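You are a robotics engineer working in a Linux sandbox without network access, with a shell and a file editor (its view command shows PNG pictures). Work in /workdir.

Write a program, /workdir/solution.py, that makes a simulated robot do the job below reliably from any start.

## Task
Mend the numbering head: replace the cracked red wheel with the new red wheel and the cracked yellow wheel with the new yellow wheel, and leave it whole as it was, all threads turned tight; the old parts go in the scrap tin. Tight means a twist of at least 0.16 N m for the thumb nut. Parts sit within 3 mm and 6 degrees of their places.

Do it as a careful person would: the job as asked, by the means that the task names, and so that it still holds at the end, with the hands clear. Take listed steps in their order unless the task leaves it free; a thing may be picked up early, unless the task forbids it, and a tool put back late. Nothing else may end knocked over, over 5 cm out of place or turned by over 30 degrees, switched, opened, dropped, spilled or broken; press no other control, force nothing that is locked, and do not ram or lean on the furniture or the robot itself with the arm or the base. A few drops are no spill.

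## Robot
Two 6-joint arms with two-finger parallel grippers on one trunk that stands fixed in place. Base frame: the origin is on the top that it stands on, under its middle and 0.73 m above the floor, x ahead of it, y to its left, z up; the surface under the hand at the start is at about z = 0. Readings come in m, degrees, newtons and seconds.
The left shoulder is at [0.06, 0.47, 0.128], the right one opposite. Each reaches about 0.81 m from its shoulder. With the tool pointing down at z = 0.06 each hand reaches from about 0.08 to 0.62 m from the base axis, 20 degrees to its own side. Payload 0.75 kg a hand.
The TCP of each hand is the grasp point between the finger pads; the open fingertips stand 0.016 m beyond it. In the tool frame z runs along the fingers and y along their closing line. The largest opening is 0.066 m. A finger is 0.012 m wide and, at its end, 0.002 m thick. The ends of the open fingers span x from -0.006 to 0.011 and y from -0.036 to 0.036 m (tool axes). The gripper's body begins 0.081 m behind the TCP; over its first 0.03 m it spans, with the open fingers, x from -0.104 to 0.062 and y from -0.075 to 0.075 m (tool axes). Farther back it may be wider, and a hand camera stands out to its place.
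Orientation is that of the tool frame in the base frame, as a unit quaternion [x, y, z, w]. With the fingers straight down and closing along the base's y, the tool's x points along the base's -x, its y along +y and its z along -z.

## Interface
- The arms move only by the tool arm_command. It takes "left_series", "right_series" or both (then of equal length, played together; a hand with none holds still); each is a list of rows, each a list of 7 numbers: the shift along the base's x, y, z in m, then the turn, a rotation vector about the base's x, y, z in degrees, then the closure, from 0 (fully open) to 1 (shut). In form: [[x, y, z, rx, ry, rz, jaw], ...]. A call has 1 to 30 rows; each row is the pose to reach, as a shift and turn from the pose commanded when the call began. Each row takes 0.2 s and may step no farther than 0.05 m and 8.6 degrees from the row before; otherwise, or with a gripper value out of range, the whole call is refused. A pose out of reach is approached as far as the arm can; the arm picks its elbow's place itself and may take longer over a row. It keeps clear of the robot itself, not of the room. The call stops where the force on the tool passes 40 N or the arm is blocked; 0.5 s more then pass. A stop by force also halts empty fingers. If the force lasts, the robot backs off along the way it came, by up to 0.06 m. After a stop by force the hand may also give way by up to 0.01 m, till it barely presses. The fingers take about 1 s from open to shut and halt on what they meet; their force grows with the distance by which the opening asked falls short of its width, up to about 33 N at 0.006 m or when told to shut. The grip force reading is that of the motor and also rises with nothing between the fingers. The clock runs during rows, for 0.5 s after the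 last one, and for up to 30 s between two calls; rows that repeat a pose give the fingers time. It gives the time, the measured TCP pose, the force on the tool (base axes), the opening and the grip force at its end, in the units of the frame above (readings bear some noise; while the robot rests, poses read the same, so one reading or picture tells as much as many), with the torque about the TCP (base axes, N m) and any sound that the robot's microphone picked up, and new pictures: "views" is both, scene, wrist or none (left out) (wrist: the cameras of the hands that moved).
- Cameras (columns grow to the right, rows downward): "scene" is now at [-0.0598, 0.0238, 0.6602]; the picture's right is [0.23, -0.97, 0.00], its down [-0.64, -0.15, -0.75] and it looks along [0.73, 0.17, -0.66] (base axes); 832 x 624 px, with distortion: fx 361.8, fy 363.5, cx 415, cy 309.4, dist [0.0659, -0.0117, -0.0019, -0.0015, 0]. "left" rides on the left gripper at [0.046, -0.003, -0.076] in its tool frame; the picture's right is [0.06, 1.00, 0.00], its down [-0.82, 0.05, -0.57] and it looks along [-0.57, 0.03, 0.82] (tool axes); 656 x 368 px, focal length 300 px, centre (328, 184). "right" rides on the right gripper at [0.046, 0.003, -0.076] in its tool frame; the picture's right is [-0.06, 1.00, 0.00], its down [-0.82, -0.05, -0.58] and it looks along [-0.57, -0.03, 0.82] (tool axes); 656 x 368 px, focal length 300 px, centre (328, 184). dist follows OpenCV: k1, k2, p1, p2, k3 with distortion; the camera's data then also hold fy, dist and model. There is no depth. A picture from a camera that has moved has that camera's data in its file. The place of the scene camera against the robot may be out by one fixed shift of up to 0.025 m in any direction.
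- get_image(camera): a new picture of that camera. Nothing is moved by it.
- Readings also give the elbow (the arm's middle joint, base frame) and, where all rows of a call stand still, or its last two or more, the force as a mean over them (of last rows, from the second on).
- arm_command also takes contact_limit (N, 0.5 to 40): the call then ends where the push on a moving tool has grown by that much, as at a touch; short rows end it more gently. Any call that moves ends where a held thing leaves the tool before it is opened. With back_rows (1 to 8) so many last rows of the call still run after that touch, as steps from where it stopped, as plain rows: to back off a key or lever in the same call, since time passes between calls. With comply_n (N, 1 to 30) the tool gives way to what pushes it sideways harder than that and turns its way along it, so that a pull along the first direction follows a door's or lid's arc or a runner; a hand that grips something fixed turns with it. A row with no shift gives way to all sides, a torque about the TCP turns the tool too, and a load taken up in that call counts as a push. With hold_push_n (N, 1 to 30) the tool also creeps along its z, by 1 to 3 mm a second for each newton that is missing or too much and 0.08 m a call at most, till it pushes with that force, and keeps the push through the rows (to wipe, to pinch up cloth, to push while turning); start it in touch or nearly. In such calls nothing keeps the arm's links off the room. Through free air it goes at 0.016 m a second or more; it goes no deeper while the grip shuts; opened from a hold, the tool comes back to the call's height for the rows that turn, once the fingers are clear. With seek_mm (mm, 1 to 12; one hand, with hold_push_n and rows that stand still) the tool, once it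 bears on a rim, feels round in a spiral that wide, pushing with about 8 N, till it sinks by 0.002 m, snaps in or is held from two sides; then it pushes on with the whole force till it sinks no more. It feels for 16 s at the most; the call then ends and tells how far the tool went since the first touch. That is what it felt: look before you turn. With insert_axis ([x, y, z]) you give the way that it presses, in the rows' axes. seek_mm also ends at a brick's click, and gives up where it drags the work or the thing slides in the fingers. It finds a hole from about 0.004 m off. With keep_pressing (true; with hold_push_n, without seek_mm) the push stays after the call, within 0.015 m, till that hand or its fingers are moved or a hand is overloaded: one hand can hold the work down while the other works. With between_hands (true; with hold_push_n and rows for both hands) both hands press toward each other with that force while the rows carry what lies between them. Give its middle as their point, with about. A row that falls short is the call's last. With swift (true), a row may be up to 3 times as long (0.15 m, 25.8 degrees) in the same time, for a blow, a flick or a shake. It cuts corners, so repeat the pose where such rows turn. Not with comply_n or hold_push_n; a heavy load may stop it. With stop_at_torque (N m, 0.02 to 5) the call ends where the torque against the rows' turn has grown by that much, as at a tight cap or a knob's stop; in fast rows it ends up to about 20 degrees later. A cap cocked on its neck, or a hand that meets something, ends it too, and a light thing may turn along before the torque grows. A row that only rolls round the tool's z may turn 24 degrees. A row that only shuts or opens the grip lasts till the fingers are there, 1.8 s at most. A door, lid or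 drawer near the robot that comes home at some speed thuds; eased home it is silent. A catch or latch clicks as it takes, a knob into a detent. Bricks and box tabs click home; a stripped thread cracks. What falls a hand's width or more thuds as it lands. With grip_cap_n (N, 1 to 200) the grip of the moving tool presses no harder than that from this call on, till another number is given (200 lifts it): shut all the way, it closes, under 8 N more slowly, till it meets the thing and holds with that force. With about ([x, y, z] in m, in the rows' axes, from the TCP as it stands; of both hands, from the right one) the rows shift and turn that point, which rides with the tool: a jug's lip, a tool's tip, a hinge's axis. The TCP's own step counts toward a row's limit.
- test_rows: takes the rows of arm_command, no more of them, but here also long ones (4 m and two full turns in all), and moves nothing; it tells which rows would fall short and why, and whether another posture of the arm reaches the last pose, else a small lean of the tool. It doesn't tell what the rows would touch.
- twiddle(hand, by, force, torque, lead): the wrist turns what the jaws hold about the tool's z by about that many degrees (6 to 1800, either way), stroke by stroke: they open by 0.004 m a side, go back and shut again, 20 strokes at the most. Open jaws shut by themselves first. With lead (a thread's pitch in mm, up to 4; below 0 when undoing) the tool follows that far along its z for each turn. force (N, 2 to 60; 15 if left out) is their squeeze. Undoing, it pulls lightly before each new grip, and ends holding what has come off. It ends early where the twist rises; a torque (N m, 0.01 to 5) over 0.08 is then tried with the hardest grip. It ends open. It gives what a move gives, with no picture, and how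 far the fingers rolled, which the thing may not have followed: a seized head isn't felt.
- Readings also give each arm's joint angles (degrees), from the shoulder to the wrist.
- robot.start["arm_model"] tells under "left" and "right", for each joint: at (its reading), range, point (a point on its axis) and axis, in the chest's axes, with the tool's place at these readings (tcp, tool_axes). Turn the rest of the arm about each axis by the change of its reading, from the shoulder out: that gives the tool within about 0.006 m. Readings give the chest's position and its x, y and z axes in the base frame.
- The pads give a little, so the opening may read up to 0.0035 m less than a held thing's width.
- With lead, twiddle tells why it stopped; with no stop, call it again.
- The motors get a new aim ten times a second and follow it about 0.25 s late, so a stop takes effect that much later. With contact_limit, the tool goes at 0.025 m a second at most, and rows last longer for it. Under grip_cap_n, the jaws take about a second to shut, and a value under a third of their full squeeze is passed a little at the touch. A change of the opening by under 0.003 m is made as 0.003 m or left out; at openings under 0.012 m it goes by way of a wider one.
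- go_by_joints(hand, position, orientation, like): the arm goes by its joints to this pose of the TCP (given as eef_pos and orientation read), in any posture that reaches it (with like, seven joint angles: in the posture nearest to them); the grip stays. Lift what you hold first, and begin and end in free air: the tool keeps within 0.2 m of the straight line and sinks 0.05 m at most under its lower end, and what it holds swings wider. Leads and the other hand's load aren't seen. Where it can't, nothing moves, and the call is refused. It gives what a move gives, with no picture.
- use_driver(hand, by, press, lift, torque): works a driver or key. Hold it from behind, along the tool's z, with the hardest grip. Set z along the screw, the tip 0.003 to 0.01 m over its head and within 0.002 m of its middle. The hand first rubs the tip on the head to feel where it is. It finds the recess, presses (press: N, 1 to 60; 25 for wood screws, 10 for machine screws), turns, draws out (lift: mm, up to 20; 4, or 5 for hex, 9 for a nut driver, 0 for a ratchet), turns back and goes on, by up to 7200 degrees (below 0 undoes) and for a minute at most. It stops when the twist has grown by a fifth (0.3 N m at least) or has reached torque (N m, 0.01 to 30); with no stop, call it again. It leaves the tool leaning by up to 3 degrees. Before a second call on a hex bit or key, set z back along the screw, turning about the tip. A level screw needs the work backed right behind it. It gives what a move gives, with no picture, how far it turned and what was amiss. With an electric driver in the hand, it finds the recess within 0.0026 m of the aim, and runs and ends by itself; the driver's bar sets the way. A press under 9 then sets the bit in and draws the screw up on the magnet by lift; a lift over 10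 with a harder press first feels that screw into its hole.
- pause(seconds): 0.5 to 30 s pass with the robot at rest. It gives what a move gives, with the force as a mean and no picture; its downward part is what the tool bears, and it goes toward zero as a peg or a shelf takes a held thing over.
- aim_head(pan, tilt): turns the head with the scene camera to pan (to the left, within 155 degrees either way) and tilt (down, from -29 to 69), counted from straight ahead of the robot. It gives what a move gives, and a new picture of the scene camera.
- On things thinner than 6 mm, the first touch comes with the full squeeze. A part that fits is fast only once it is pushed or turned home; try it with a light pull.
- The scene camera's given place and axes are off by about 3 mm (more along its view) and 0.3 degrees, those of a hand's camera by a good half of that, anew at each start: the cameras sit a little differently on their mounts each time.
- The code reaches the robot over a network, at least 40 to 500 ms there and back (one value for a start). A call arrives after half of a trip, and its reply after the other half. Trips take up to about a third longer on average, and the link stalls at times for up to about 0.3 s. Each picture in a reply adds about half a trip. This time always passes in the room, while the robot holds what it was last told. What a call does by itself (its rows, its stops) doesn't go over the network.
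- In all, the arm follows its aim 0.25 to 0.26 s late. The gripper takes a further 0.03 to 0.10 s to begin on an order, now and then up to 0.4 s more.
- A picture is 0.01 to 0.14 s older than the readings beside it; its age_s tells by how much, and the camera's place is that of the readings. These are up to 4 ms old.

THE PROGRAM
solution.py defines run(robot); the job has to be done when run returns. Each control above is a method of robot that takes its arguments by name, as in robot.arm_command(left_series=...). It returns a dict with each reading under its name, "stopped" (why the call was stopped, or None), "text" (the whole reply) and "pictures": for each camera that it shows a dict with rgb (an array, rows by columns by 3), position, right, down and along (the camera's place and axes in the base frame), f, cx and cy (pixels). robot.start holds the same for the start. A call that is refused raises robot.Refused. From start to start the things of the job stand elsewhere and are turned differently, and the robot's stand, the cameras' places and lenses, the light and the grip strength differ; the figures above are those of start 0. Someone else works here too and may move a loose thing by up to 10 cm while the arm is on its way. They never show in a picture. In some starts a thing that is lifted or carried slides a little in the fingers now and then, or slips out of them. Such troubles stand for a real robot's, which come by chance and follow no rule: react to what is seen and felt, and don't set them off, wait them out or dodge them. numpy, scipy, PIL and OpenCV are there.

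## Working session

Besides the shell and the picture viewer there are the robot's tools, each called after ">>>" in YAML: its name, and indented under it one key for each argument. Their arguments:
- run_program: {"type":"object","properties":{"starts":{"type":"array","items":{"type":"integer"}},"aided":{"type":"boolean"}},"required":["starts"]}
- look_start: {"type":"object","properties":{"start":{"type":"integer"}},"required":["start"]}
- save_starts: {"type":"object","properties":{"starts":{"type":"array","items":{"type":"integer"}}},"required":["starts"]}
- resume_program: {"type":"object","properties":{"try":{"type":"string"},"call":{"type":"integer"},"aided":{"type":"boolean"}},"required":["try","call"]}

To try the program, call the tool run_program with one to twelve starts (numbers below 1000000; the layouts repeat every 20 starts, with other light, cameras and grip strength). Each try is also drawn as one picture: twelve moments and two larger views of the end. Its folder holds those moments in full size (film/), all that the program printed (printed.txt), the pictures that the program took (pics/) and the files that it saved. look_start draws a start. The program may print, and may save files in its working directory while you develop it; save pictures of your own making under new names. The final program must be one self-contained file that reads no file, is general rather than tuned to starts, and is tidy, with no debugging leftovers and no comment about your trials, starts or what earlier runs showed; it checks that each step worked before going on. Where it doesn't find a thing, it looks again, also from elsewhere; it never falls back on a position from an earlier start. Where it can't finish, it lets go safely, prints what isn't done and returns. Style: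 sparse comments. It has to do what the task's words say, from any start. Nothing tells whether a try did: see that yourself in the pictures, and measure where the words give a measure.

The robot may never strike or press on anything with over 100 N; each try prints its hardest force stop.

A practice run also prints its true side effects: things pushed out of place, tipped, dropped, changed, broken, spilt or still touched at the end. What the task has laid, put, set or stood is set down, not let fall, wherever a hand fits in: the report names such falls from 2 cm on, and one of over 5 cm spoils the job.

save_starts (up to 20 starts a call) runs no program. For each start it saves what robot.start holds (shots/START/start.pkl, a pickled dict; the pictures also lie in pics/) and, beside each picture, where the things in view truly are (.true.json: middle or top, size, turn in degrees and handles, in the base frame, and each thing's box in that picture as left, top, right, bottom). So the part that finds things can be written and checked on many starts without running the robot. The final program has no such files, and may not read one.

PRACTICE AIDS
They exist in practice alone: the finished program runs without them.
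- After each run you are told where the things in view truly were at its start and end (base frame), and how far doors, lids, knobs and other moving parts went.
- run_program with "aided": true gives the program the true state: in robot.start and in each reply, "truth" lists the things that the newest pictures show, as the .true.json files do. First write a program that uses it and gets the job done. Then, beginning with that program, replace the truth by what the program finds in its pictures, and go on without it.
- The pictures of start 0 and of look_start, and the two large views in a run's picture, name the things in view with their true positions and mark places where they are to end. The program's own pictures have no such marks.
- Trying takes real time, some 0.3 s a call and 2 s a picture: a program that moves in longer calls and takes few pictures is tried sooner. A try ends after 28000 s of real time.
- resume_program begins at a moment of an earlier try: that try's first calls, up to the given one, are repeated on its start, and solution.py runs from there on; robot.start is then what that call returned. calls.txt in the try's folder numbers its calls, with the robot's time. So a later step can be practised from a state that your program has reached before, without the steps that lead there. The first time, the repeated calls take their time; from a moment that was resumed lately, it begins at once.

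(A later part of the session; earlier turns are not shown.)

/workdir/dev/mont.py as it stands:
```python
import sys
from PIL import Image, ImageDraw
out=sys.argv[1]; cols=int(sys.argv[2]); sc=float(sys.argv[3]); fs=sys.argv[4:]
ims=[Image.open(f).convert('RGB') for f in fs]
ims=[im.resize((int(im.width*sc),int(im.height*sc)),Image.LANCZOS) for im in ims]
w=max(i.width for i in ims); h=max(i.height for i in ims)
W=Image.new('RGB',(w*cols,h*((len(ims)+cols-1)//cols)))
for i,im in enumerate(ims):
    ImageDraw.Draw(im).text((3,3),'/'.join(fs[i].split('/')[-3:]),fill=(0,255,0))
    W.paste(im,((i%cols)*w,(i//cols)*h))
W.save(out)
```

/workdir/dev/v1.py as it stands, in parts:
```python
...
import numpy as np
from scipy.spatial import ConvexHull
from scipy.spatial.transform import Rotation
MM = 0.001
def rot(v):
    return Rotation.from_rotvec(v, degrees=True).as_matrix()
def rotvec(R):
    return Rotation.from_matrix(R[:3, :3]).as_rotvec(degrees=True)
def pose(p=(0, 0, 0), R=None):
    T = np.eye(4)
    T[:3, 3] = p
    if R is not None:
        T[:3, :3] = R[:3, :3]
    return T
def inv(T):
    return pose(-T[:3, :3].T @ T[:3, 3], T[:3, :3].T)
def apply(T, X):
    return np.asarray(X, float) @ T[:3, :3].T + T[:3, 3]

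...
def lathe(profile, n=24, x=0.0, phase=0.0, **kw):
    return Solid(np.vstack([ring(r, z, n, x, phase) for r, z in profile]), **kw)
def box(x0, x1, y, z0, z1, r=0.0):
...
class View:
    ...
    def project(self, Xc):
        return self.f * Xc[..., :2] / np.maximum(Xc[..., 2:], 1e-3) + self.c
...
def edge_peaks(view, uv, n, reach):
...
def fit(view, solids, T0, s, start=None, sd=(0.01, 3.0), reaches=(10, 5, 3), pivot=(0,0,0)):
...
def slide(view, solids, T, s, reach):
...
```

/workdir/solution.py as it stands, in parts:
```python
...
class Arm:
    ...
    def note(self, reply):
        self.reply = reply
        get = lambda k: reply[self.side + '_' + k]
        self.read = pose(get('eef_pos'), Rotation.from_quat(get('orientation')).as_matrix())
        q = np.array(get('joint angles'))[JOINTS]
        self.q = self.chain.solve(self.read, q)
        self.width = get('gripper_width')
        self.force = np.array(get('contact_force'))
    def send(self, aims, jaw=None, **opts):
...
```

```bash
cd /workdir; cat > dev/a2.py <<'EOF'

JOINTS = [0, 1, 3, 4, 5, 6]
DOWN = np.diag([-1.0, 1.0, -1.0])
FINGER = np.array([[12.8, 13.1, -8.7], [8.0, 0.55, 17.1], [-2.2, 0.3, 16.0], [-17.6, 4.5, -28.7]]) * MM

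def yawed(a):
    return rot([0, 0, a])
def up(d):
    return pose([0, 0, d])

def finger_lines(view, mount, width):
    return [view.project(apply(inv(mount), (FINGER + [0, width / 2, 0]) * [1, sign, 1])) for sign in (-1, 1)]

class Hand:
    def __init__(self, robot, side):
        self.robot, self.side = robot, side
        self.note(robot.start)
        self.jaw = 0.0
        self.dR, self.dp = np.eye(3), np.zeros(3)
        self.mount = inv(self.read) @ View(robot.start['pictures'][side]).read
    def note(self, reply):
        self.reply = reply
        get = lambda k: reply[self.side + '_' + k]
        self.read = pose(get('eef_pos'), Rotation.from_quat(get('orientation')).as_matrix())
        self.q = np.array(get('joint angles'))[JOINTS]
        self.width = get('gripper_width')
        self.force = np.array(reply.get(self.side + '_mean force', get('contact_force')))
        return reply
    @property
    def T(self):
        return pose(self.read[:3, 3] + self.dp, self.dR @ self.read[:3, :3])
    def correct(self, T):
        self.dR, self.dp = T[:3, :3] @ self.read[:3, :3].T, T[:3, 3] - self.read[:3, 3]
    def off(self, goal):
        T = self.T
        return goal[:3, 3] - T[:3, 3], rotvec(self.dR.T @ goal[:3, :3] @ self.read[:3, :3].T)
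    def shift(self, d=(0, 0, 0), w=(0, 0, 0), jaw=None, step=0.03, rest=0, **opts):
        self.jaw = self.jaw if jaw is None else jaw
        d, w = np.array(d, float), np.array(w, float)
        n = math.ceil(max(np.linalg.norm(d) / step, np.linalg.norm(w) / 8, 1e-6))
        rows = [[*(d * k / n).tolist(), *(w * k / n).tolist(), self.jaw] for k in range(1, n + 1)]
        return self.note(self.robot.arm_command(**{self.side + '_series': rows + rows[-1:] * rest}, **opts))
    def settle(self, goal, tol=0.001, tries=8, ztol=None, step=0.03):
        for k in range(tries):
            d, w = self.off(goal)
            if np.hypot(*d[:2]) < tol and abs(d[2]) < (ztol or 1.5 * tol) and np.linalg.norm(w) < 1000 * tol + 0.2:
                break
            gain = 1.0 if k == 0 else 0.8
            self.shift(d * gain, w * gain, step=step)
        return k
    def look(self):
        view = View(self.robot.get_image(camera=self.side)['pictures'][self.side])
        mask = np.zeros_like(view.free)
        for (c, a, b, d), x in zip(finger_lines(view, self.mount, self.width), (-50, 700)):
            cv2.fillPoly(mask, [np.array([(x, c[1] - 5), c, a, b, d, b + 4 * (d - b), (x, 900)]).round().astype(np.int32)], 1)
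        view.free = 1 - cv2.dilate(mask, np.ones((9, 9), np.uint8))
        view.T = self.T @ self.mount
        return view
    def calibrate(self):
        view = self.look()
        def marks(x):
            out = []
            for line in finger_lines(view, pose(x) @ self.mount, self.width):
                for a, b, n in zip(line, line[1:], (25, 8, 30)):
                    t = (b - a) / np.linalg.norm(b - a)
                    out += [[*(a + (b - a) * k), -t[1], t[0]] for k in np.linspace(0.15, 0.85, n)]
            return np.array(out)
        x = np.zeros(3)
        for reach in (16, 8, 4, 2):
            m = marks(x)
            at, strength = edge_peaks(view, m[:, :2], m[:, 2:], reach)
            best = (np.arange(len(m)), (strength * np.exp(-0.5 * (at / reach) ** 2)).argmax(1))
            miss = lambda x: (((marks(x) - m)[:, :2] * m[:, 2:]).sum(1) - at[best]) * strength[best]
            x = least_squares(miss, x, loss='cauchy', f_scale=reach / 4, x_scale=MM).x
        print('mount',x/MM,np.median(np.abs(miss(x))))
        self.mount = pose(x) @ self.mount
EOF
sed -i 's/^from scipy.spatial import ConvexHull/from scipy.optimize import least_squares\nfrom scipy.spatial import ConvexHull/' dev/v1.py
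cat > dev/x1.py <<'EOF'
import pickle
np.set_printoptions(precision=2,suppress=True,linewidth=200)
def truth(rep,name):
    for t in rep['truth']:
        if t['name']==name and 'centre' in t: return t
BASE=[box(-60,60,43,0,20,2),box(-24,40,23,20,30),lathe([(3,30),(3,97),(1.5,100)],12,x=31),lathe([(3.5,30),(3.5,104),(2.5,107.5)],12)]
def head(n,plate=False,nut=False):
    return BASE+[lathe([(22,30),(22,30+13.93*n)],10,phase=18)]+[box(-24,40,23,85.7,95.7)]*plate+[lathe([(8,96),(8,100)]),lathe([(14,100),(14,110.7),(13,111.7)])]*nut
def say(h,tag):
    r=h.reply; print(tag,'t',r['t'],'p',h.T[:3,3]*1000,'tilt',rotvec(h.T[:3,:3]@DOWN.T),'F',h.force,'Tq',r[h.side+'_wrist_torque'],'w',h.width,r[h.side+'_gripper_force'],r['stopped'],[ (k,v) for k,v in r.items() if not k.startswith(('left_','right_','chest','head','text','truth','pictures','left joints','right joints')) and k not in('t','stopped')])
def tell(h,*names):
    r=h.robot.get_image(camera='scene')
    print('   ',[(n,)+tuple(truth(r,n)[k] for k in('centre','yaw','tilt')) for n in names if truth(r,n)])
def run(robot):
    L=Hand(robot,'left'); Rt=Hand(robot,'right')
    b=truth(robot.start,'service block'); s=b['size'][0]/0.12
    W=pose([*b['centre'][:2],b['foot_top_z'][0]],yawed(b['yaw']))
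    Rt.settle(pose([0.3,-0.35,0.22],DOWN),0.01)
    def fix(solids,wide=False):
        v=L.look(); T0=inv(v.T)@W
        T1=slide(v,solids,T0,s,45 if wide else 15)[0]
        T,q=fit(v,solids,T0,s,start=T1,sd=(0.02,6))
        L.correct(W@inv(T)@inv(L.mount)); print('  fix q %.2f'%q,'dR',rotvec(L.dR),'dp',L.dp*1000)
    def at(z,yaw,x=0): return W@pose([x,0,z],yawed(yaw)@DOWN)
    Y=18
    L.settle(at(0.18,Y),0.003); L.calibrate(); fix(head(4,1,1),True)
    L.shift(jaw=0.4,rest=2)
    L.settle(at(0.145,Y),0.002); fix(head(4,1,1))
    L.settle(at(0.132,Y),0.001); fix(head(4,1,1))
    zt=100*s*MM+0.0155
    L.settle(at(zt+0.007,Y),0.001); L.settle(at(zt,Y),0.0007); fix(head(4,1,1)); L.settle(at(zt,Y),0.0007); say(L,'at nut')
    for k in range(10):
        r=L.note(robot.twiddle(hand='left',by=-360,force=20,lead=-1.5)); say(L,'tw'); tell(L,'thumb nut','service block','end plate')
        if k==0: print(r['text'])
        if L.width<0.029*s and 'off' in r['text'].split('\n')[0]+str(r['stopped']): break
        if L.width<0.029*s: break
    print(r['text'])
    L.look()
EOF
cat dev/v1.py dev/a2.py dev/x1.py > solution.py
```

```text
(no output)
```

>>> run_program:
  starts: [1]
  aided: true

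```text
start 1: the program ran to its end; ended at 337 s after 38 calls; force stops 0; side effects: head block is still touched; picture: runs/009_start1/film.png
truly, at the start (base frame, m): white wheel middle [0.341, 0.149, 0.042], turned -87.0 degrees; red wheel middle [0.378, 0.26, 0.013], turned -123.0 degrees; blue wheel middle [0.341, 0.149, 0.069], turned -87.0 degrees; yellow wheel middle [0.333, 0.478, 0.013], turned 148.0 degrees; end plate middle [0.342, 0.141, 0.094], turned -87.0 degrees; thumb nut middle [0.341, 0.149, 0.107], turned -87.0 degrees; cracked red wheel middle [0.341, 0.149, 0.055], turned -87.0 degrees; cracked yellow wheel middle [0.341, 0.149, 0.082], turned -87.0 degrees; scrap tin top [0.401, -0.05, 0.01], turned -87.0 degrees; scrap tin middle [0.401, -0.05, 0.018], turned -87.0 degrees; library seal press lever middle [0.27, 0.601, 0.128], turned to -0.0 degrees (shut 0.0, open 26.0); service block middle [0.341, 0.149, 0.058], turned -87.0 degrees; grey baize board middle [0.341, 0.149, 0.001], turned -87.0 degrees; sleeve heat sealer bar middle [0.59, 0.386, 0.091], turned to -0.0 degrees (shut 0.0, open 24.0); library seal press seal die middle [0.297, 0.603, 0.054], slid to -0.0 (shut 0.0, open 0.016); sleeve heat sealer middle [0.58, 0.385, 0.033], turned -87.0 degrees
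truly, at the end (base frame, m): white wheel middle [0.339, 0.148, 0.042], turned -86.0 degrees; red wheel middle [0.378, 0.26, 0.013], turned -123.0 degrees; blue wheel middle [0.339, 0.148, 0.069], turned -86.0 degrees; yellow wheel middle [0.333, 0.478, 0.013], turned 148.0 degrees; end plate middle [0.34, 0.14, 0.094], turned -84.0 degrees; thumb nut middle [0.45, 0.138, 0.019], turned 97.0 degrees; cracked red wheel middle [0.339, 0.148, 0.055], turned -86.0 degrees; cracked yellow wheel middle [0.339, 0.148, 0.082], turned -86.0 degrees; scrap tin top [0.401, -0.05, 0.01], turned -87.0 degrees; service block middle [0.339, 0.148, 0.058], turned -84.0 degrees; grey baize board middle [0.341, 0.149, 0.001], turned -87.0 degrees; scrap tin middle [0.401, -0.05, 0.018], turned -87.0 degrees; numbering press knob middle [0.342, -0.546, 0.07], turned to -0.0 degrees (shut 0.0, open 18.0); leaflet middle [0.6, 0.001, 0.134], turned -90.0 degrees; numbering press middle [0.346, -0.546, 0.038], turned -87.0 degrees; postage printer print key middle [0.599, -0.325, 0.125], slid to -0.0 (shut 0.0, open 0.003)
truly, parts that move: library seal press lever turns from 0 (shut) to 26 (open) degrees: -0 at the start, -0 to -0 on the way, -0 at the end; sleeve heat sealer bar turns from 0 (shut) to 24 (open) degrees: -0 at the start, -0 to -0 on the way, -0 at the end; library seal press seal die slides from 0 (shut) to 16 (open) mm: -0 at the start, -0 to -0 on the way, -0 at the end; postage printer print key slides from 0 (shut) to 3 (open) mm: -0 at the start, -0 to -0 on the way, -0 at the end; numbering press knob turns from 0 (shut) to 18 (open) degrees: -0 at the start, -0 to -0 on the way, -0 at the end
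6.19] F [ 0.17 -0.01  0.12] Tq [-0.05, -0.02, -0.04] w 0.039 0.0 None [('fingers rolled', -360.0), ('strokes', 3)]
    [('thumb nut', [0.341, 0.15, 0.112], -111.0, 0), ('service block', [0.341, 0.15, 0.058], -87.0, 0), ('end plate', [0.341, 0.142, 0.094], -87.0, 0)]
tw t 207.3 p [341.25 149.75 115.92] tilt [  0.77   1.   104.79] F [ 0.45 -0.43  0.24] Tq [0.0, -0.06, -0.01] w 0.0397 0.1 None [('fingers rolled', -360.0), ('strokes', 3)]
    [('thumb nut', [0.341, 0.15, 0.113], -112.0, 0), ('service block', [0.341, 0.15, 0.058], -87.0, 0), ('end plate', [0.341, 0.142, 0.094], -86.0, 1)]
tw t 266.2 p [338.95 148.35 120.82] tilt [  1.05   1.26 102.59] F [-0.12 -0.04  0.55] Tq [0.08, 0.02, -0.03] w 0.0656 0.1 None [('fingers rolled', -360.0), ('strokes', 3)]
    [('thumb nut', [0.339, 0.148, 0.113], -110.0, 0), ('service block', [0.339, 0.148, 0.058], -84.0, 0), ('end plate', [0.34, 0.14, 0.094], -85.0, 0)]
tw t 301.9 p [338.35 152.45 125.92] tilt [  2.75   0.97 101.7 ] F [-0.4   0.5  -0.27] Tq [-0.01, 0.03, -0.03] w 0.0392 0.0 None [('fingers rolled', -360.0), ('strokes', 3)]
    [('thumb nut', [0.339, 0.148, 0.113], -116.0, 0), ('service block', [0.339, 0.148, 0.058], -84.0, 0), ('end plate', [0.34, 0.14, 0.094], -85.0, 0)]
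tw t 336.3 p [338.85 147.95 121.52] tilt [ -1.18   1.37 -78.77] F [ 0.11 -0.69  1.74] Tq [0.02, -0.03, 0.03] w 0.007 28.2 the grip shut on nothing [('fingers rolled', -180.0), ('strokes', 2)]
    [('thumb nut', [0.45, 0.138, 0.019], 97.0, 90), ('service block', [0.339, 0.148, 0.058], -84.0, 0), ('end plate', [0.34, 0.14, 0.094], -84.0, 0)]
t: 336.3
left_eef_pos: [0.3405, 0.1497, 0.1217]
left_orientation: [0.622, 0.782, -0.017, -0.011]
left_contact_force: [0.7, -0.4, 1.6]
left_mean force: [0.11, -0.69, 1.74]
left_wrist_torque: [0.02, -0.03, 0.03]
left_gripper_width: 0.007
left_gripper_force: 28.2
left_joint angles: [47.7, 15.9, 0.0, 89.4, 2.3, 75.7, -29.9]
left_elbow: [0.1539, 0.367, 0.4001]
right_eef_pos: [0.3003, -0.3473, 0.2274]
right_orientation: [-0.001, 1.0, 0.005, -0.003]
right_contact_force: [0.4, 0.0, 0.2]
right_mean force: [0.25, 0.46, -0.28]
right_wrist_torque: [-0.02, -0.03, -0.01]
right_gripper_width: 0.0659
right_gripper_force: 0.0
right_joint angles: [26.6, -16.9, 0.0, 107.9, 0.7, 89.0, 26.4]
right_elbow: [0.0331, -0.484, 0.432]
chest position: [-0.0, -0.0001, 0.1281]
chest axes: [[1.0, 0.0, 0.0], [0.0, 1.0, 0.0], [0.0, 0.0, 1.0]]
head pan, tilt: [26.0, 55.7]
fingers rolled: -180.0
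strokes: 2
stopped: the grip shut on nothing
```

```bash
cd /workdir; ls dev runs; head -22 runs/009_start1/printed.txt | cut -c1-260
```

```text
dev:
a1.py
a2.py
base0.py
crop.py
dbg.py
kin0.py
mont.py
plot.py
v1.py
x1.py

runs:
002_start0
003_start0
005_start0
005_start1
006_start1
007_start1
008_start0
008_start1
009_start1
mount [-0.46  1.8   1.26] 0.1163747697391209
  fix q 0.73 dR [-0.03 -0.73 -0.89] dp [-2.34 -2.72 -0.52]
  fix q 0.75 dR [ 0.18 -0.48 -1.66] dp [-1.42 -2.57 -1.25]
  fix q 0.73 dR [ 0.2  -0.67 -1.85] dp [-1.75 -2.48 -0.75]
  fix q 0.72 dR [ 0.64 -0.54 -1.79] dp [-1.65 -1.75 -0.18]
at nut t 20.6 p [341.25 148.45 118.82] tilt [  0.04   0.4  -68.94] F [ 0.3  0.4 -0.7] Tq [-0.04, -0.01, 0.0] w 0.04 0.0 None []
tw t 67.7 p [340.25 149.55 121.52] tilt [  0.05   0.66 -70.43] F [ 0.32 -0.05 -0.67] Tq [-0.07, -0.01, -0.01] w 0.0413 0.0 None [('fingers rolled', -360.0), ('strokes', 5)]
    [('thumb nut', [0.341, 0.149, 0.108], -107.0, 0), ('service block', [0.341, 0.149, 0.058], -87.0, 0), ('end plate', [0.342, 0.142, 0.094], -87.0, 0)]
t: 67.7
left_eef_pos: [0.3419, 0.1513, 0.1217]
left_orientation: [0.564, 0.826, -0.007, -0.006]
left_contact_force: [-0.7, 1.3, 0.5]
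left_mean force: [0.32, -0.05, -0.67]
left_wrist_torque: [-0.07, -0.01, -0.01]
left_gripper_width: 0.0413
left_gripper_force: 0.0
left_joint angles: [48.1, 15.6, 0.0, 89.8, 1.0, 75.1, -20.9]
left_elbow: [0.1518, 0.3669, 0.4011]
right_eef_pos: [0.3003, -0.3472, 0.2274]
right_orientation: [-0.001, 1.0, 0.005, -0.003]
right_contact_force: [0.2, 0.5, 0.0]
right_mean force: [0.05, 0.4, -0.1]
```

```bash
cd /workdir; grep -E '^(tw|    \[)' runs/009_start1/printed.txt | cut -c1-200; ls runs/009_start1/pics | grep png | tr '\n' ' '; python3 dev/mont.py /tmp/a.png 2 1 $(ls runs/009_start1/pics/*left.png | tail -2)
```

```text
tw t 67.7 p [340.25 149.55 121.52] tilt [  0.05   0.66 -70.43] F [ 0.32 -0.05 -0.67] Tq [-0.07, -0.01, -0.01] w 0.0413 0.0 None [('fingers rolled', -360.0), ('strokes', 5)]
    [('thumb nut', [0.341, 0.149, 0.108], -107.0, 0), ('service block', [0.341, 0.149, 0.058], -87.0, 0), ('end plate', [0.342, 0.142, 0.094], -87.0, 0)]
tw t 106.8 p [339.25 152.25 118.12] tilt [ -0.57   0.56 -71.67] F [ 0.06 -0.25 -0.8 ] Tq [-0.04, 0.0, 0.0] w 0.039 0.1 None [('fingers rolled', -360.0), ('strokes', 4)]
    [('thumb nut', [0.341, 0.15, 0.109], -108.0, 0), ('service block', [0.341, 0.15, 0.058], -87.0, 0), ('end plate', [0.342, 0.142, 0.094], -87.0, 0)]
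tw t 146.8 p [340.85 150.65 116.12] tilt [ -0.94   0.08 -72.98] F [ 0.92 -0.99  0.29] Tq [0.02, 0.02, 0.0] w 0.039 0.1 None [('fingers rolled', -360.0), ('strokes', 4)]
    [('thumb nut', [0.341, 0.15, 0.11], -109.0, 0), ('service block', [0.341, 0.15, 0.058], -87.0, 0), ('end plate', [0.341, 0.142, 0.094], -87.0, 0)]
tw t 172.9 p [340.45 150.75 117.62] tilt [  0.62   0.75 106.19] F [ 0.17 -0.01  0.12] Tq [-0.05, -0.02, -0.04] w 0.039 0.0 None [('fingers rolled', -360.0), ('strokes', 3)]
    [('thumb nut', [0.341, 0.15, 0.112], -111.0, 0), ('service block', [0.341, 0.15, 0.058], -87.0, 0), ('end plate', [0.341, 0.142, 0.094], -87.0, 0)]
tw t 207.3 p [341.25 149.75 115.92] tilt [  0.77   1.   104.79] F [ 0.45 -0.43  0.24] Tq [0.0, -0.06, -0.01] w 0.0397 0.1 None [('fingers rolled', -360.0), ('strokes', 3)]
    [('thumb nut', [0.341, 0.15, 0.113], -112.0, 0), ('service block', [0.341, 0.15, 0.058], -87.0, 0), ('end plate', [0.341, 0.142, 0.094], -86.0, 1)]
tw t 266.2 p [338.95 148.35 120.82] tilt [  1.05   1.26 102.59] F [-0.12 -0.04  0.55] Tq [0.08, 0.02, -0.03] w 0.0656 0.1 None [('fingers rolled', -360.0), ('strokes', 3)]
    [('thumb nut', [0.339, 0.148, 0.113], -110.0, 0), ('service block', [0.339, 0.148, 0.058], -84.0, 0), ('end plate', [0.34, 0.14, 0.094], -85.0, 0)]
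tw t 301.9 p [338.35 152.45 125.92] tilt [  2.75   0.97 101.7 ] F [-0.4   0.5  -0.27] Tq [-0.01, 0.03, -0.03] w 0.0392 0.0 None [('fingers rolled', -360.0), ('strokes', 3)]
    [('thumb nut', [0.339, 0.148, 0.113], -116.0, 0), ('service block', [0.339, 0.148, 0.058], -84.0, 0), ('end plate', [0.34, 0.14, 0.094], -85.0, 0)]
tw t 336.3 p [338.85 147.95 121.52] tilt [ -1.18   1.37 -78.77] F [ 0.11 -0.69  1.74] Tq [0.02, -0.03, 0.03] w 0.007 28.2 the grip shut on nothing [('fingers rolled', -180.0), ('strokes', 2)]
    [('thumb nut', [0.45, 0.138, 0.019], 97.0, 90), ('service block', [0.339, 0.148, 0.058], -84.0, 0), ('end plate', [0.34, 0.14, 0.094], -84.0, 0)]
000_left.png 000_right.png 000_scene.png 005_left.png 006_left.png 011_left.png 013_left.png 024_left.png 027_scene.png 030_scene.png 033_scene.png 036_scene.png 039_scene.png 042_scene.png 045_scene.png 048_scene.png 049_left.png 
```

View /tmp/a.png

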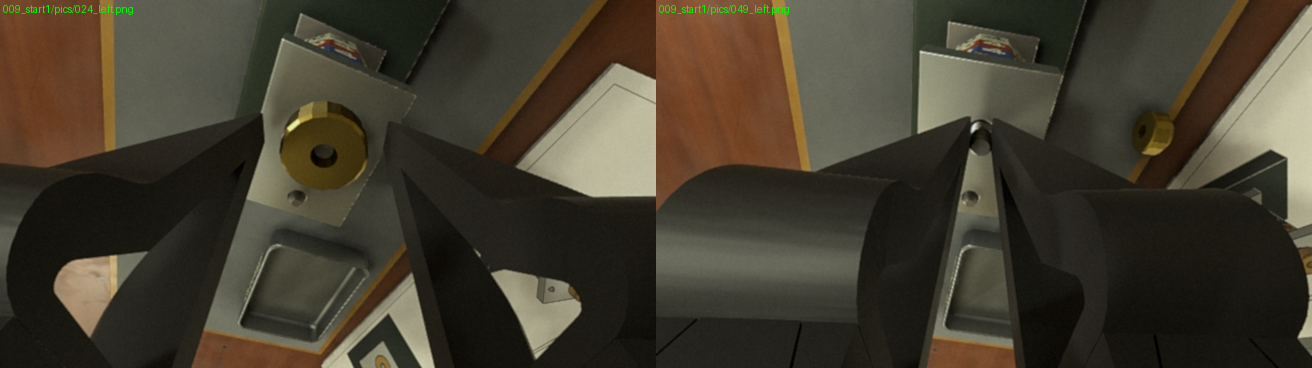

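```bash
cd /workdir; ls; ls dev runs; cat dev/v1.py
```

```text
dev
pics
runs
shots
solution.py
start0
dev:
a1.py
a2.py
base0.py
crop.py
dbg.py
kin0.py
mont.py
plot.py
v1.py
x1.py

runs:
002_start0
003_start0
005_start0
005_start1
006_start1
007_start1
008_start0
008_start1
009_start1
import math
import cv2
import numpy as np
from scipy.optimize import least_squares
from scipy.spatial import ConvexHull
from scipy.spatial.transform import Rotation

MM = 0.001

def rot(v):
    return Rotation.from_rotvec(v, degrees=True).as_matrix()
def rotvec(R):
    return Rotation.from_matrix(R[:3, :3]).as_rotvec(degrees=True)
def pose(p=(0, 0, 0), R=None):
    T = np.eye(4)
    T[:3, 3] = p
    if R is not None:
        T[:3, :3] = R[:3, :3]
    return T
def inv(T):
    return pose(-T[:3, :3].T @ T[:3, 3], T[:3, :3].T)
def apply(T, X):
    return np.asarray(X, float) @ T[:3, :3].T + T[:3, 3]

class Solid:
    def __init__(self, points, crease=50, traced=True):
        self.points = P = np.asarray(points, float) * MM
        hull = ConvexHull(P)
        self.planes = np.unique(hull.equations.round(9), axis=0)
        rows = []
        for i, tri in enumerate(hull.simplices):
            for k, j in enumerate(hull.neighbors[i]):
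                n1, n2 = hull.equations[i, :3], hull.equations[j, :3]
                if j > i and n1 @ n2 < 0.9999:
                    a, b = np.delete(tri, k)
                    rows.append([P[a], P[b], n1, n2])
        self.a, self.b, self.n1, self.n2 = np.array(rows).transpose(1, 0, 2)
        self.sharp = (self.n1 * self.n2).sum(1) < math.cos(math.radians(crease))
        self.traced = traced
    def edges(self, eye):
        f1 = (self.n1 * (eye - self.a)).sum(1) > 0
        f2 = (self.n2 * (eye - self.a)).sum(1) > 0
        seen = (f1 != f2) | (f1 & self.sharp)
        return self.a[seen], self.b[seen]
    def hides(self, X, eye):
        n, d = self.planes[:, :3], self.planes[:, 3] + 0.05 * MM
        u, v = X @ n.T + d, (eye - X) @ n.T
        t = -u / np.where(np.abs(v) < 1e-12, 1e-12, v)
        return np.where(v < 0, t, 0).max(1).clip(0) < np.where(v >= 0, t, 1).min(1)

def ring(r, z, n=24, x=0.0, phase=0.0):
    a = np.radians(phase + np.arange(n) * 360 / n)
    return np.c_[x + r * np.cos(a), r * np.sin(a), np.full(n, z)]
def lathe(profile, n=24, x=0.0, phase=0.0, **kw):
    return Solid(np.vstack([ring(r, z, n, x, phase) for r, z in profile]), **kw)
def box(x0, x1, y, z0, z1, r=0.0):
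    P = []
    for sx, cx in ((-1, x0 + r), (1, x1 - r)):
        for sy in (-1, 1):
            for sz, cz in ((-1, z0 + r), (1, z1 - r)):
                for d in ((1, 0, 0), (0, 1, 0), (0, 0, 1), (.71, .71, 0), (.71, 0, .71), (0, .71, .71)):
                    P.append([cx + sx * r * d[0], sy * (y - r + r * d[1]), cz + sz * r * d[2]])
    return Solid(np.unique(P, axis=0))

class View:
    def __init__(self, pic):
        self.rgb = pic['rgb']
        R = np.c_[pic['right'], pic['down'], pic['along']]
        self.read = pose(pic['position'], Rotation.from_matrix(R).as_matrix())
        self.f, self.c = pic['f'], np.array([pic['cx'], pic['cy']])
        r, g, b = cv2.split(np.log(cv2.GaussianBlur(self.rgb.astype(np.float32), (0, 0), 0.7) + 20))
        self.tone = cv2.merge([(r + g + b) / 3, 1.5 * (r - g), (r + g) / 2 - b])
        self.free = np.ones(self.rgb.shape[:2], np.uint8)
    def project(self, Xc):
        return self.f * Xc[..., :2] / np.maximum(Xc[..., 2:], 1e-3) + self.c
    def is_free(self, uv):
        h, w = self.free.shape
        u, v = np.round(uv).astype(int).T
        ok = (u > 2) & (u < w - 3) & (v > 2) & (v < h - 3)
        return ok & (self.free[v.clip(0, h - 1), u.clip(0, w - 1)] > 0)

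def sample(img, uv):
    uv = uv.astype(np.float32)
    flat = uv.reshape(uv.shape[0], -1, 2)
    out = cv2.remap(img, flat[..., 0], flat[..., 1], cv2.INTER_LINEAR, borderMode=cv2.BORDER_REPLICATE)
    return out.reshape(uv.shape[:-1] + img.shape[2:])

def outline(view, solids, T, s, gap=3.0, ids=False):
    eye = inv(T)[:3, 3] / s
    X, D, I = [], [], []
    for k, solid in enumerate(solids):
        if solid.traced:
            a, b = solid.edges(eye)
            n = np.linalg.norm(view.project(apply(T, a * s)) - view.project(apply(T, b * s)), axis=1)
            n = np.round(n / gap + 0.3).astype(int).clip(0, 200)
            e = np.repeat(np.arange(len(n)), n)
            t = (np.arange(len(e)) - np.repeat(np.cumsum(n) - n, n) + 0.5) / n[e]
            X.append(a[e] + t[:, None] * (b - a)[e]); D.append((b - a)[e]); I.append(np.full(len(e), k))
    X, D, I = np.vstack(X), np.vstack(D), np.concatenate(I)
    keep = np.ones(len(X), bool)
    for solid in solids:
        keep &= ~solid.hides(X, eye)
    uv = view.project(apply(T, X * s))
    keep &= view.is_free(uv)
    t = view.project(apply(T, X * s + 1e-3 * D)) - uv
    t /= np.linalg.norm(t, axis=1, keepdims=True) + 1e-12
    out = X[keep] * s, uv[keep], np.c_[-t[keep, 1], t[keep, 0]]
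    return out + (I[keep],) if ids else out

def edge_peaks(view, uv, n, reach):
    d = np.arange(-reach - 1, reach + 1.1, 0.5)
    t = np.c_[n[:, 1], -n[:, 0]]
    grid = uv[:, None, None] + d[None, :, None, None] * n[:, None, None] + np.array([-1.5, 0, 1.5])[None, None, :, None] * t[:, None, None]
    p = sample(view.tone, grid).mean(2)
    g = np.linalg.norm(p[:, 2:] - p[:, :-2], axis=2)
    lo, mid, hi = g[:, :-2], g[:, 1:-1], g[:, 2:]
    peak = (mid >= lo) & (mid > hi)
    at = d[2:-2] + 0.25 * (lo - hi) / np.minimum(lo - 2 * mid + hi, -1e-6) * peak
    return at, peak * mid ** 2 / (mid ** 2 + 0.05 ** 2)

def fit(view, solids, T0, s, start=None, sd=(0.01, 3.0), reaches=(10, 5, 3), pivot=(0,0,0)):
    T = (T0 if start is None else start).copy()
    prior = np.diag(1 / np.r_[np.broadcast_to(sd[0], 3), np.radians(np.broadcast_to(sd[1], 3))] ** 2)
    for reach in reaches:
        X, uv, n = outline(view, solids, T, s)
        if len(X) < 20:
            return T, 0.0
        at, strength = edge_peaks(view, uv, n, reach)
        for sigma in np.geomspace(reach / 2, max(reach / 5, 0.7), 6):
            Xc = apply(T, X)
            off = at - ((view.project(Xc) - uv) * n).sum(1)[:, None]
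            w = strength * np.exp(-0.5 * (off / sigma) ** 2)
            w /= w.sum(1, keepdims=True) + 0.15
            g = np.c_[n, -(n * Xc[:, :2]).sum(1) / Xc[:, 2]] * (view.f / Xc[:, 2:]) @ T[:3, :3]
            J = np.c_[g, np.cross(X, g)]
            D = inv(T0) @ T
            k = 0.15 / sigma ** 2
            H = k * (J.T * w.sum(1)) @ J + prior
            step = np.linalg.solve(H, k * J.T @ (w * off).sum(1) - prior @ np.r_[D[:3, 3], np.radians(rotvec(D))])
            T = T @ pose(step[:3], rot(np.degrees(step[3:])))
    return T, float(w.sum(1).mean())

def slide(view, solids, T, s, reach):
    X, uv, n = outline(view, solids, T, s, gap=4)
    gx, gy = (cv2.Sobel(view.tone, cv2.CV_32F, *o) / 8 for o in ((1, 0), (0, 1)))
    score = np.zeros((2 * reach + 1,) * 2, np.float32)
    bins = np.round(np.arctan2(n[:, 1], n[:, 0]) * 8 / np.pi).astype(int) % 8
    for b in np.unique(bins):
        c, sn = math.cos(b * np.pi / 8), math.sin(b * np.pi / 8)
        g = (((gx * c + gy * sn) ** 2).sum(2) - 2*((gy * c - gx * sn) ** 2).sum(2)).clip(0)
        g = np.pad(cv2.GaussianBlur(g / (g + 0.05 ** 2) * view.free, (0, 0), 1.5), reach)
        for u, v in np.round(uv[bins == b]).astype(int):
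            score += g[v:v + 2 * reach + 1, u:u + 2 * reach + 1]
    v, u = np.unravel_index(score.argmax(), score.shape)
    c = uv.mean(0) - view.c
    a, b = np.r_[c, view.f], np.r_[c + [u - reach, v - reach], view.f]
    w = np.cross(a, b) / np.linalg.norm(a) / np.linalg.norm(b)
    return pose(R=rot(np.degrees(w))) @ T, score.max()/len(X)
```

```bash
cd /workdir; cat dev/a2.py; echo ------; cat dev/x1.py; echo -----; cat dev/dbg.py dev/mont.py dev/crop.py
```

```text
JOINTS = [0, 1, 3, 4, 5, 6]
DOWN = np.diag([-1.0, 1.0, -1.0])
FINGER = np.array([[12.8, 13.1, -8.7], [8.0, 0.55, 17.1], [-2.2, 0.3, 16.0], [-17.6, 4.5, -28.7]]) * MM

def yawed(a):
    return rot([0, 0, a])
def up(d):
    return pose([0, 0, d])

def finger_lines(view, mount, width):
    return [view.project(apply(inv(mount), (FINGER + [0, width / 2, 0]) * [1, sign, 1])) for sign in (-1, 1)]

class Hand:
    def __init__(self, robot, side):
        self.robot, self.side = robot, side
        self.note(robot.start)
        self.jaw = 0.0
        self.dR, self.dp = np.eye(3), np.zeros(3)
        self.mount = inv(self.read) @ View(robot.start['pictures'][side]).read
    def note(self, reply):
        self.reply = reply
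        get = lambda k: reply[self.side + '_' + k]
        self.read = pose(get('eef_pos'), Rotation.from_quat(get('orientation')).as_matrix())
        self.q = np.array(get('joint angles'))[JOINTS]
        self.width = get('gripper_width')
        self.force = np.array(reply.get(self.side + '_mean force', get('contact_force')))
        return reply
    @property
    def T(self):
        return pose(self.read[:3, 3] + self.dp, self.dR @ self.read[:3, :3])
    def correct(self, T):
        self.dR, self.dp = T[:3, :3] @ self.read[:3, :3].T, T[:3, 3] - self.read[:3, 3]
    def off(self, goal):
        T = self.T
        return goal[:3, 3] - T[:3, 3], rotvec(self.dR.T @ goal[:3, :3] @ self.read[:3, :3].T)
    def shift(self, d=(0, 0, 0), w=(0, 0, 0), jaw=None, step=0.03, rest=0, **opts):
        self.jaw = self.jaw if jaw is None else jaw
        d, w = np.array(d, float), np.array(w, float)
        n = math.ceil(max(np.linalg.norm(d) / step, np.linalg.norm(w) / 8, 1e-6))
        rows = [[*(d * k / n).tolist(), *(w * k / n).tolist(), self.jaw] for k in range(1, n + 1)]
        return self.note(self.robot.arm_command(**{self.side + '_series': rows + rows[-1:] * rest}, **opts))
    def settle(self, goal, tol=0.001, tries=8, ztol=None, step=0.03):
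        for k in range(tries):
            d, w = self.off(goal)
            if np.hypot(*d[:2]) < tol and abs(d[2]) < (ztol or 1.5 * tol) and np.linalg.norm(w) < 1000 * tol + 0.2:
                break
            gain = 1.0 if k == 0 else 0.8
            self.shift(d * gain, w * gain, step=step)
        return k
    def look(self):
        view = View(self.robot.get_image(camera=self.side)['pictures'][self.side])
        mask = np.zeros_like(view.free)
        for (c, a, b, d), x in zip(finger_lines(view, self.mount, self.width), (-50, 700)):
            cv2.fillPoly(mask, [np.array([(x, c[1] - 5), c, a, b, d, b + 4 * (d - b), (x, 900)]).round().astype(np.int32)], 1)
        view.free = 1 - cv2.dilate(mask, np.ones((9, 9), np.uint8))
        view.T = self.T @ self.mount
        return view
    def calibrate(self):
        view = self.look()
        def marks(x):
            out = []
            for line in finger_lines(view, pose(x) @ self.mount, self.width):
                for a, b, n in zip(line, line[1:], (25, 8, 30)):
                    t = (b - a) / np.linalg.norm(b - a)
                    out += [[*(a + (b - a) * k), -t[1], t[0]] for k in np.linspace(0.15, 0.85, n)]
            return np.array(out)
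        x = np.zeros(3)
        for reach in (16, 8, 4, 2):
            m = marks(x)
            at, strength = edge_peaks(view, m[:, :2], m[:, 2:], reach)
            best = (np.arange(len(m)), (strength * np.exp(-0.5 * (at / reach) ** 2)).argmax(1))
            miss = lambda x: (((marks(x) - m)[:, :2] * m[:, 2:]).sum(1) - at[best]) * strength[best]
            x = least_squares(miss, x, loss='cauchy', f_scale=reach / 4, x_scale=MM).x
        print('mount',x/MM,np.median(np.abs(miss(x))))
        self.mount = pose(x) @ self.mount
------
import pickle
np.set_printoptions(precision=2,suppress=True,linewidth=200)
def truth(rep,name):
    for t in rep['truth']:
        if t['name']==name and 'centre' in t: return t
BASE=[box(-60,60,43,0,20,2),box(-24,40,23,20,30),lathe([(3,30),(3,97),(1.5,100)],12,x=31),lathe([(3.5,30),(3.5,104),(2.5,107.5)],12)]
def head(n,plate=False,nut=False):
    return BASE+[lathe([(22,30),(22,30+13.93*n)],10,phase=18)]+[box(-24,40,23,85.7,95.7)]*plate+[lathe([(8,96),(8,100)]),lathe([(14,100),(14,110.7),(13,111.7)])]*nut
def say(h,tag):
    r=h.reply; print(tag,'t',r['t'],'p',h.T[:3,3]*1000,'tilt',rotvec(h.T[:3,:3]@DOWN.T),'F',h.force,'Tq',r[h.side+'_wrist_torque'],'w',h.width,r[h.side+'_gripper_force'],r['stopped'],[ (k,v) for k,v in r.items() if not k.startswith(('left_','right_','chest','head','text','truth','pictures','left joints','right joints')) and k not in('t','stopped')])
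def tell(h,*names):
    r=h.robot.get_image(camera='scene')
    print('   ',[(n,)+tuple(truth(r,n)[k] for k in('centre','yaw','tilt')) for n in names if truth(r,n)])
def run(robot):
    L=Hand(robot,'left'); Rt=Hand(robot,'right')
    b=truth(robot.start,'service block'); s=b['size'][0]/0.12
    W=pose([*b['centre'][:2],b['foot_top_z'][0]],yawed(b['yaw']))
    Rt.settle(pose([0.3,-0.35,0.22],DOWN),0.01)
    def fix(solids,wide=False):
        v=L.look(); T0=inv(v.T)@W
        T1=slide(v,solids,T0,s,45 if wide else 15)[0]
        T,q=fit(v,solids,T0,s,start=T1,sd=(0.02,6))
        L.correct(W@inv(T)@inv(L.mount)); print('  fix q %.2f'%q,'dR',rotvec(L.dR),'dp',L.dp*1000)
    def at(z,yaw,x=0): return W@pose([x,0,z],yawed(yaw)@DOWN)
    Y=18
    L.settle(at(0.18,Y),0.003); L.calibrate(); fix(head(4,1,1),True)
    L.shift(jaw=0.4,rest=2)
    L.settle(at(0.145,Y),0.002); fix(head(4,1,1))
    L.settle(at(0.132,Y),0.001); fix(head(4,1,1))
    zt=100*s*MM+0.0155
    L.settle(at(zt+0.007,Y),0.001); L.settle(at(zt,Y),0.0007); fix(head(4,1,1)); L.settle(at(zt,Y),0.0007); say(L,'at nut')
    for k in range(10):
        r=L.note(robot.twiddle(hand='left',by=-360,force=20,lead=-1.5)); say(L,'tw'); tell(L,'thumb nut','service block','end plate')
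        if k==0: print(r['text'])
        if L.width<0.029*s and 'off' in r['text'].split('\n')[0]+str(r['stopped']): break
        if L.width<0.029*s: break
    print(r['text'])
    L.look()
-----
import json, cv2, numpy as np
from PIL import Image
def loadpic(path):
    d=json.load(open(path.replace('.png','.json'))); d['rgb']=np.array(Image.open(path).convert('RGB')); return d
def overlay(view, uvs, box=None, sc=2, cols=[(0,255,0),(0,255,255),(255,0,255),(255,255,0)], text=None):
    im=view.rgb.copy()
    im[view.free==0]=im[view.free==0]//2+np.array([0,0,60],np.uint8)
    im=cv2.resize(im,None,fx=sc,fy=sc,interpolation=cv2.INTER_CUBIC)
    for k,uv in enumerate(uvs):
        for u,v in uv:
            x,y=int(round((u+.5)*sc-.5)),int(round((v+.5)*sc-.5))
            if 0<=x<im.shape[1]-1 and 0<=y<im.shape[0]-1: im[y:y+2,x:x+2]=cols[k%len(cols)]
    if box: im=im[box[1]*sc:box[3]*sc,box[0]*sc:box[2]*sc].copy()
    if text: cv2.putText(im,text,(4,14),0,0.45,(255,255,255),1)
    return im
def sheet(ims,cols,path):
    h=max(i.shape[0] for i in ims); w=max(i.shape[1] for i in ims)
    W=np.zeros((h*((len(ims)+cols-1)//cols),w*cols,3),np.uint8)
    for i,im in enumerate(ims): W[(i//cols)*h:(i//cols)*h+im.shape[0],(i%cols)*w:(i%cols)*w+im.shape[1]]=im
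    Image.fromarray(W).save(path)
import sys
from PIL import Image, ImageDraw
out=sys.argv[1]; cols=int(sys.argv[2]); sc=float(sys.argv[3]); fs=sys.argv[4:]
ims=[Image.open(f).convert('RGB') for f in fs]
ims=[im.resize((int(im.width*sc),int(im.height*sc)),Image.LANCZOS) for im in ims]
w=max(i.width for i in ims); h=max(i.height for i in ims)
W=Image.new('RGB',(w*cols,h*((len(ims)+cols-1)//cols)))
for i,im in enumerate(ims):
    ImageDraw.Draw(im).text((3,3),'/'.join(fs[i].split('/')[-3:]),fill=(0,255,0))
    W.paste(im,((i%cols)*w,(i//cols)*h))
W.save(out)
import sys
from PIL import Image, ImageDraw
out=sys.argv[1]; sc=int(sys.argv[2]); cols=int(sys.argv[3]); a=sys.argv[4:]
tiles=[]
for it in a:
    f,b=it.split(':'); x0,y0,x1,y1=map(int,b.split(','))
    im=Image.open(f).convert('RGB').crop((x0,y0,x1,y1)).resize(((x1-x0)*sc,(y1-y0)*sc),Image.BICUBIC)
    d=ImageDraw.Draw(im)
    for x in range((x0+19)//20*20,x1,20): d.line([((x-x0+.5)*sc,0),((x-x0+.5)*sc,6)],fill=(0,255,0)); d.text(((x-x0)*sc,7),str(x),fill=(0,255,0))
    for y in range((y0+19)//20*20,y1,20): d.line([(0,(y-y0+.5)*sc),(6,(y-y0+.5)*sc)],fill=(0,255,0)); d.text((7,(y-y0)*sc),str(y),fill=(0,255,0))
    tiles.append(im)
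w=max(i.width for i in tiles); h=max(i.height for i in tiles)
W=Image.new('RGB',(w*cols,h*((len(tiles)+cols-1)//cols)))
for i,im in enumerate(tiles): W.paste(im,((i%cols)*w,(i//cols)*h))
W.save(out)
```

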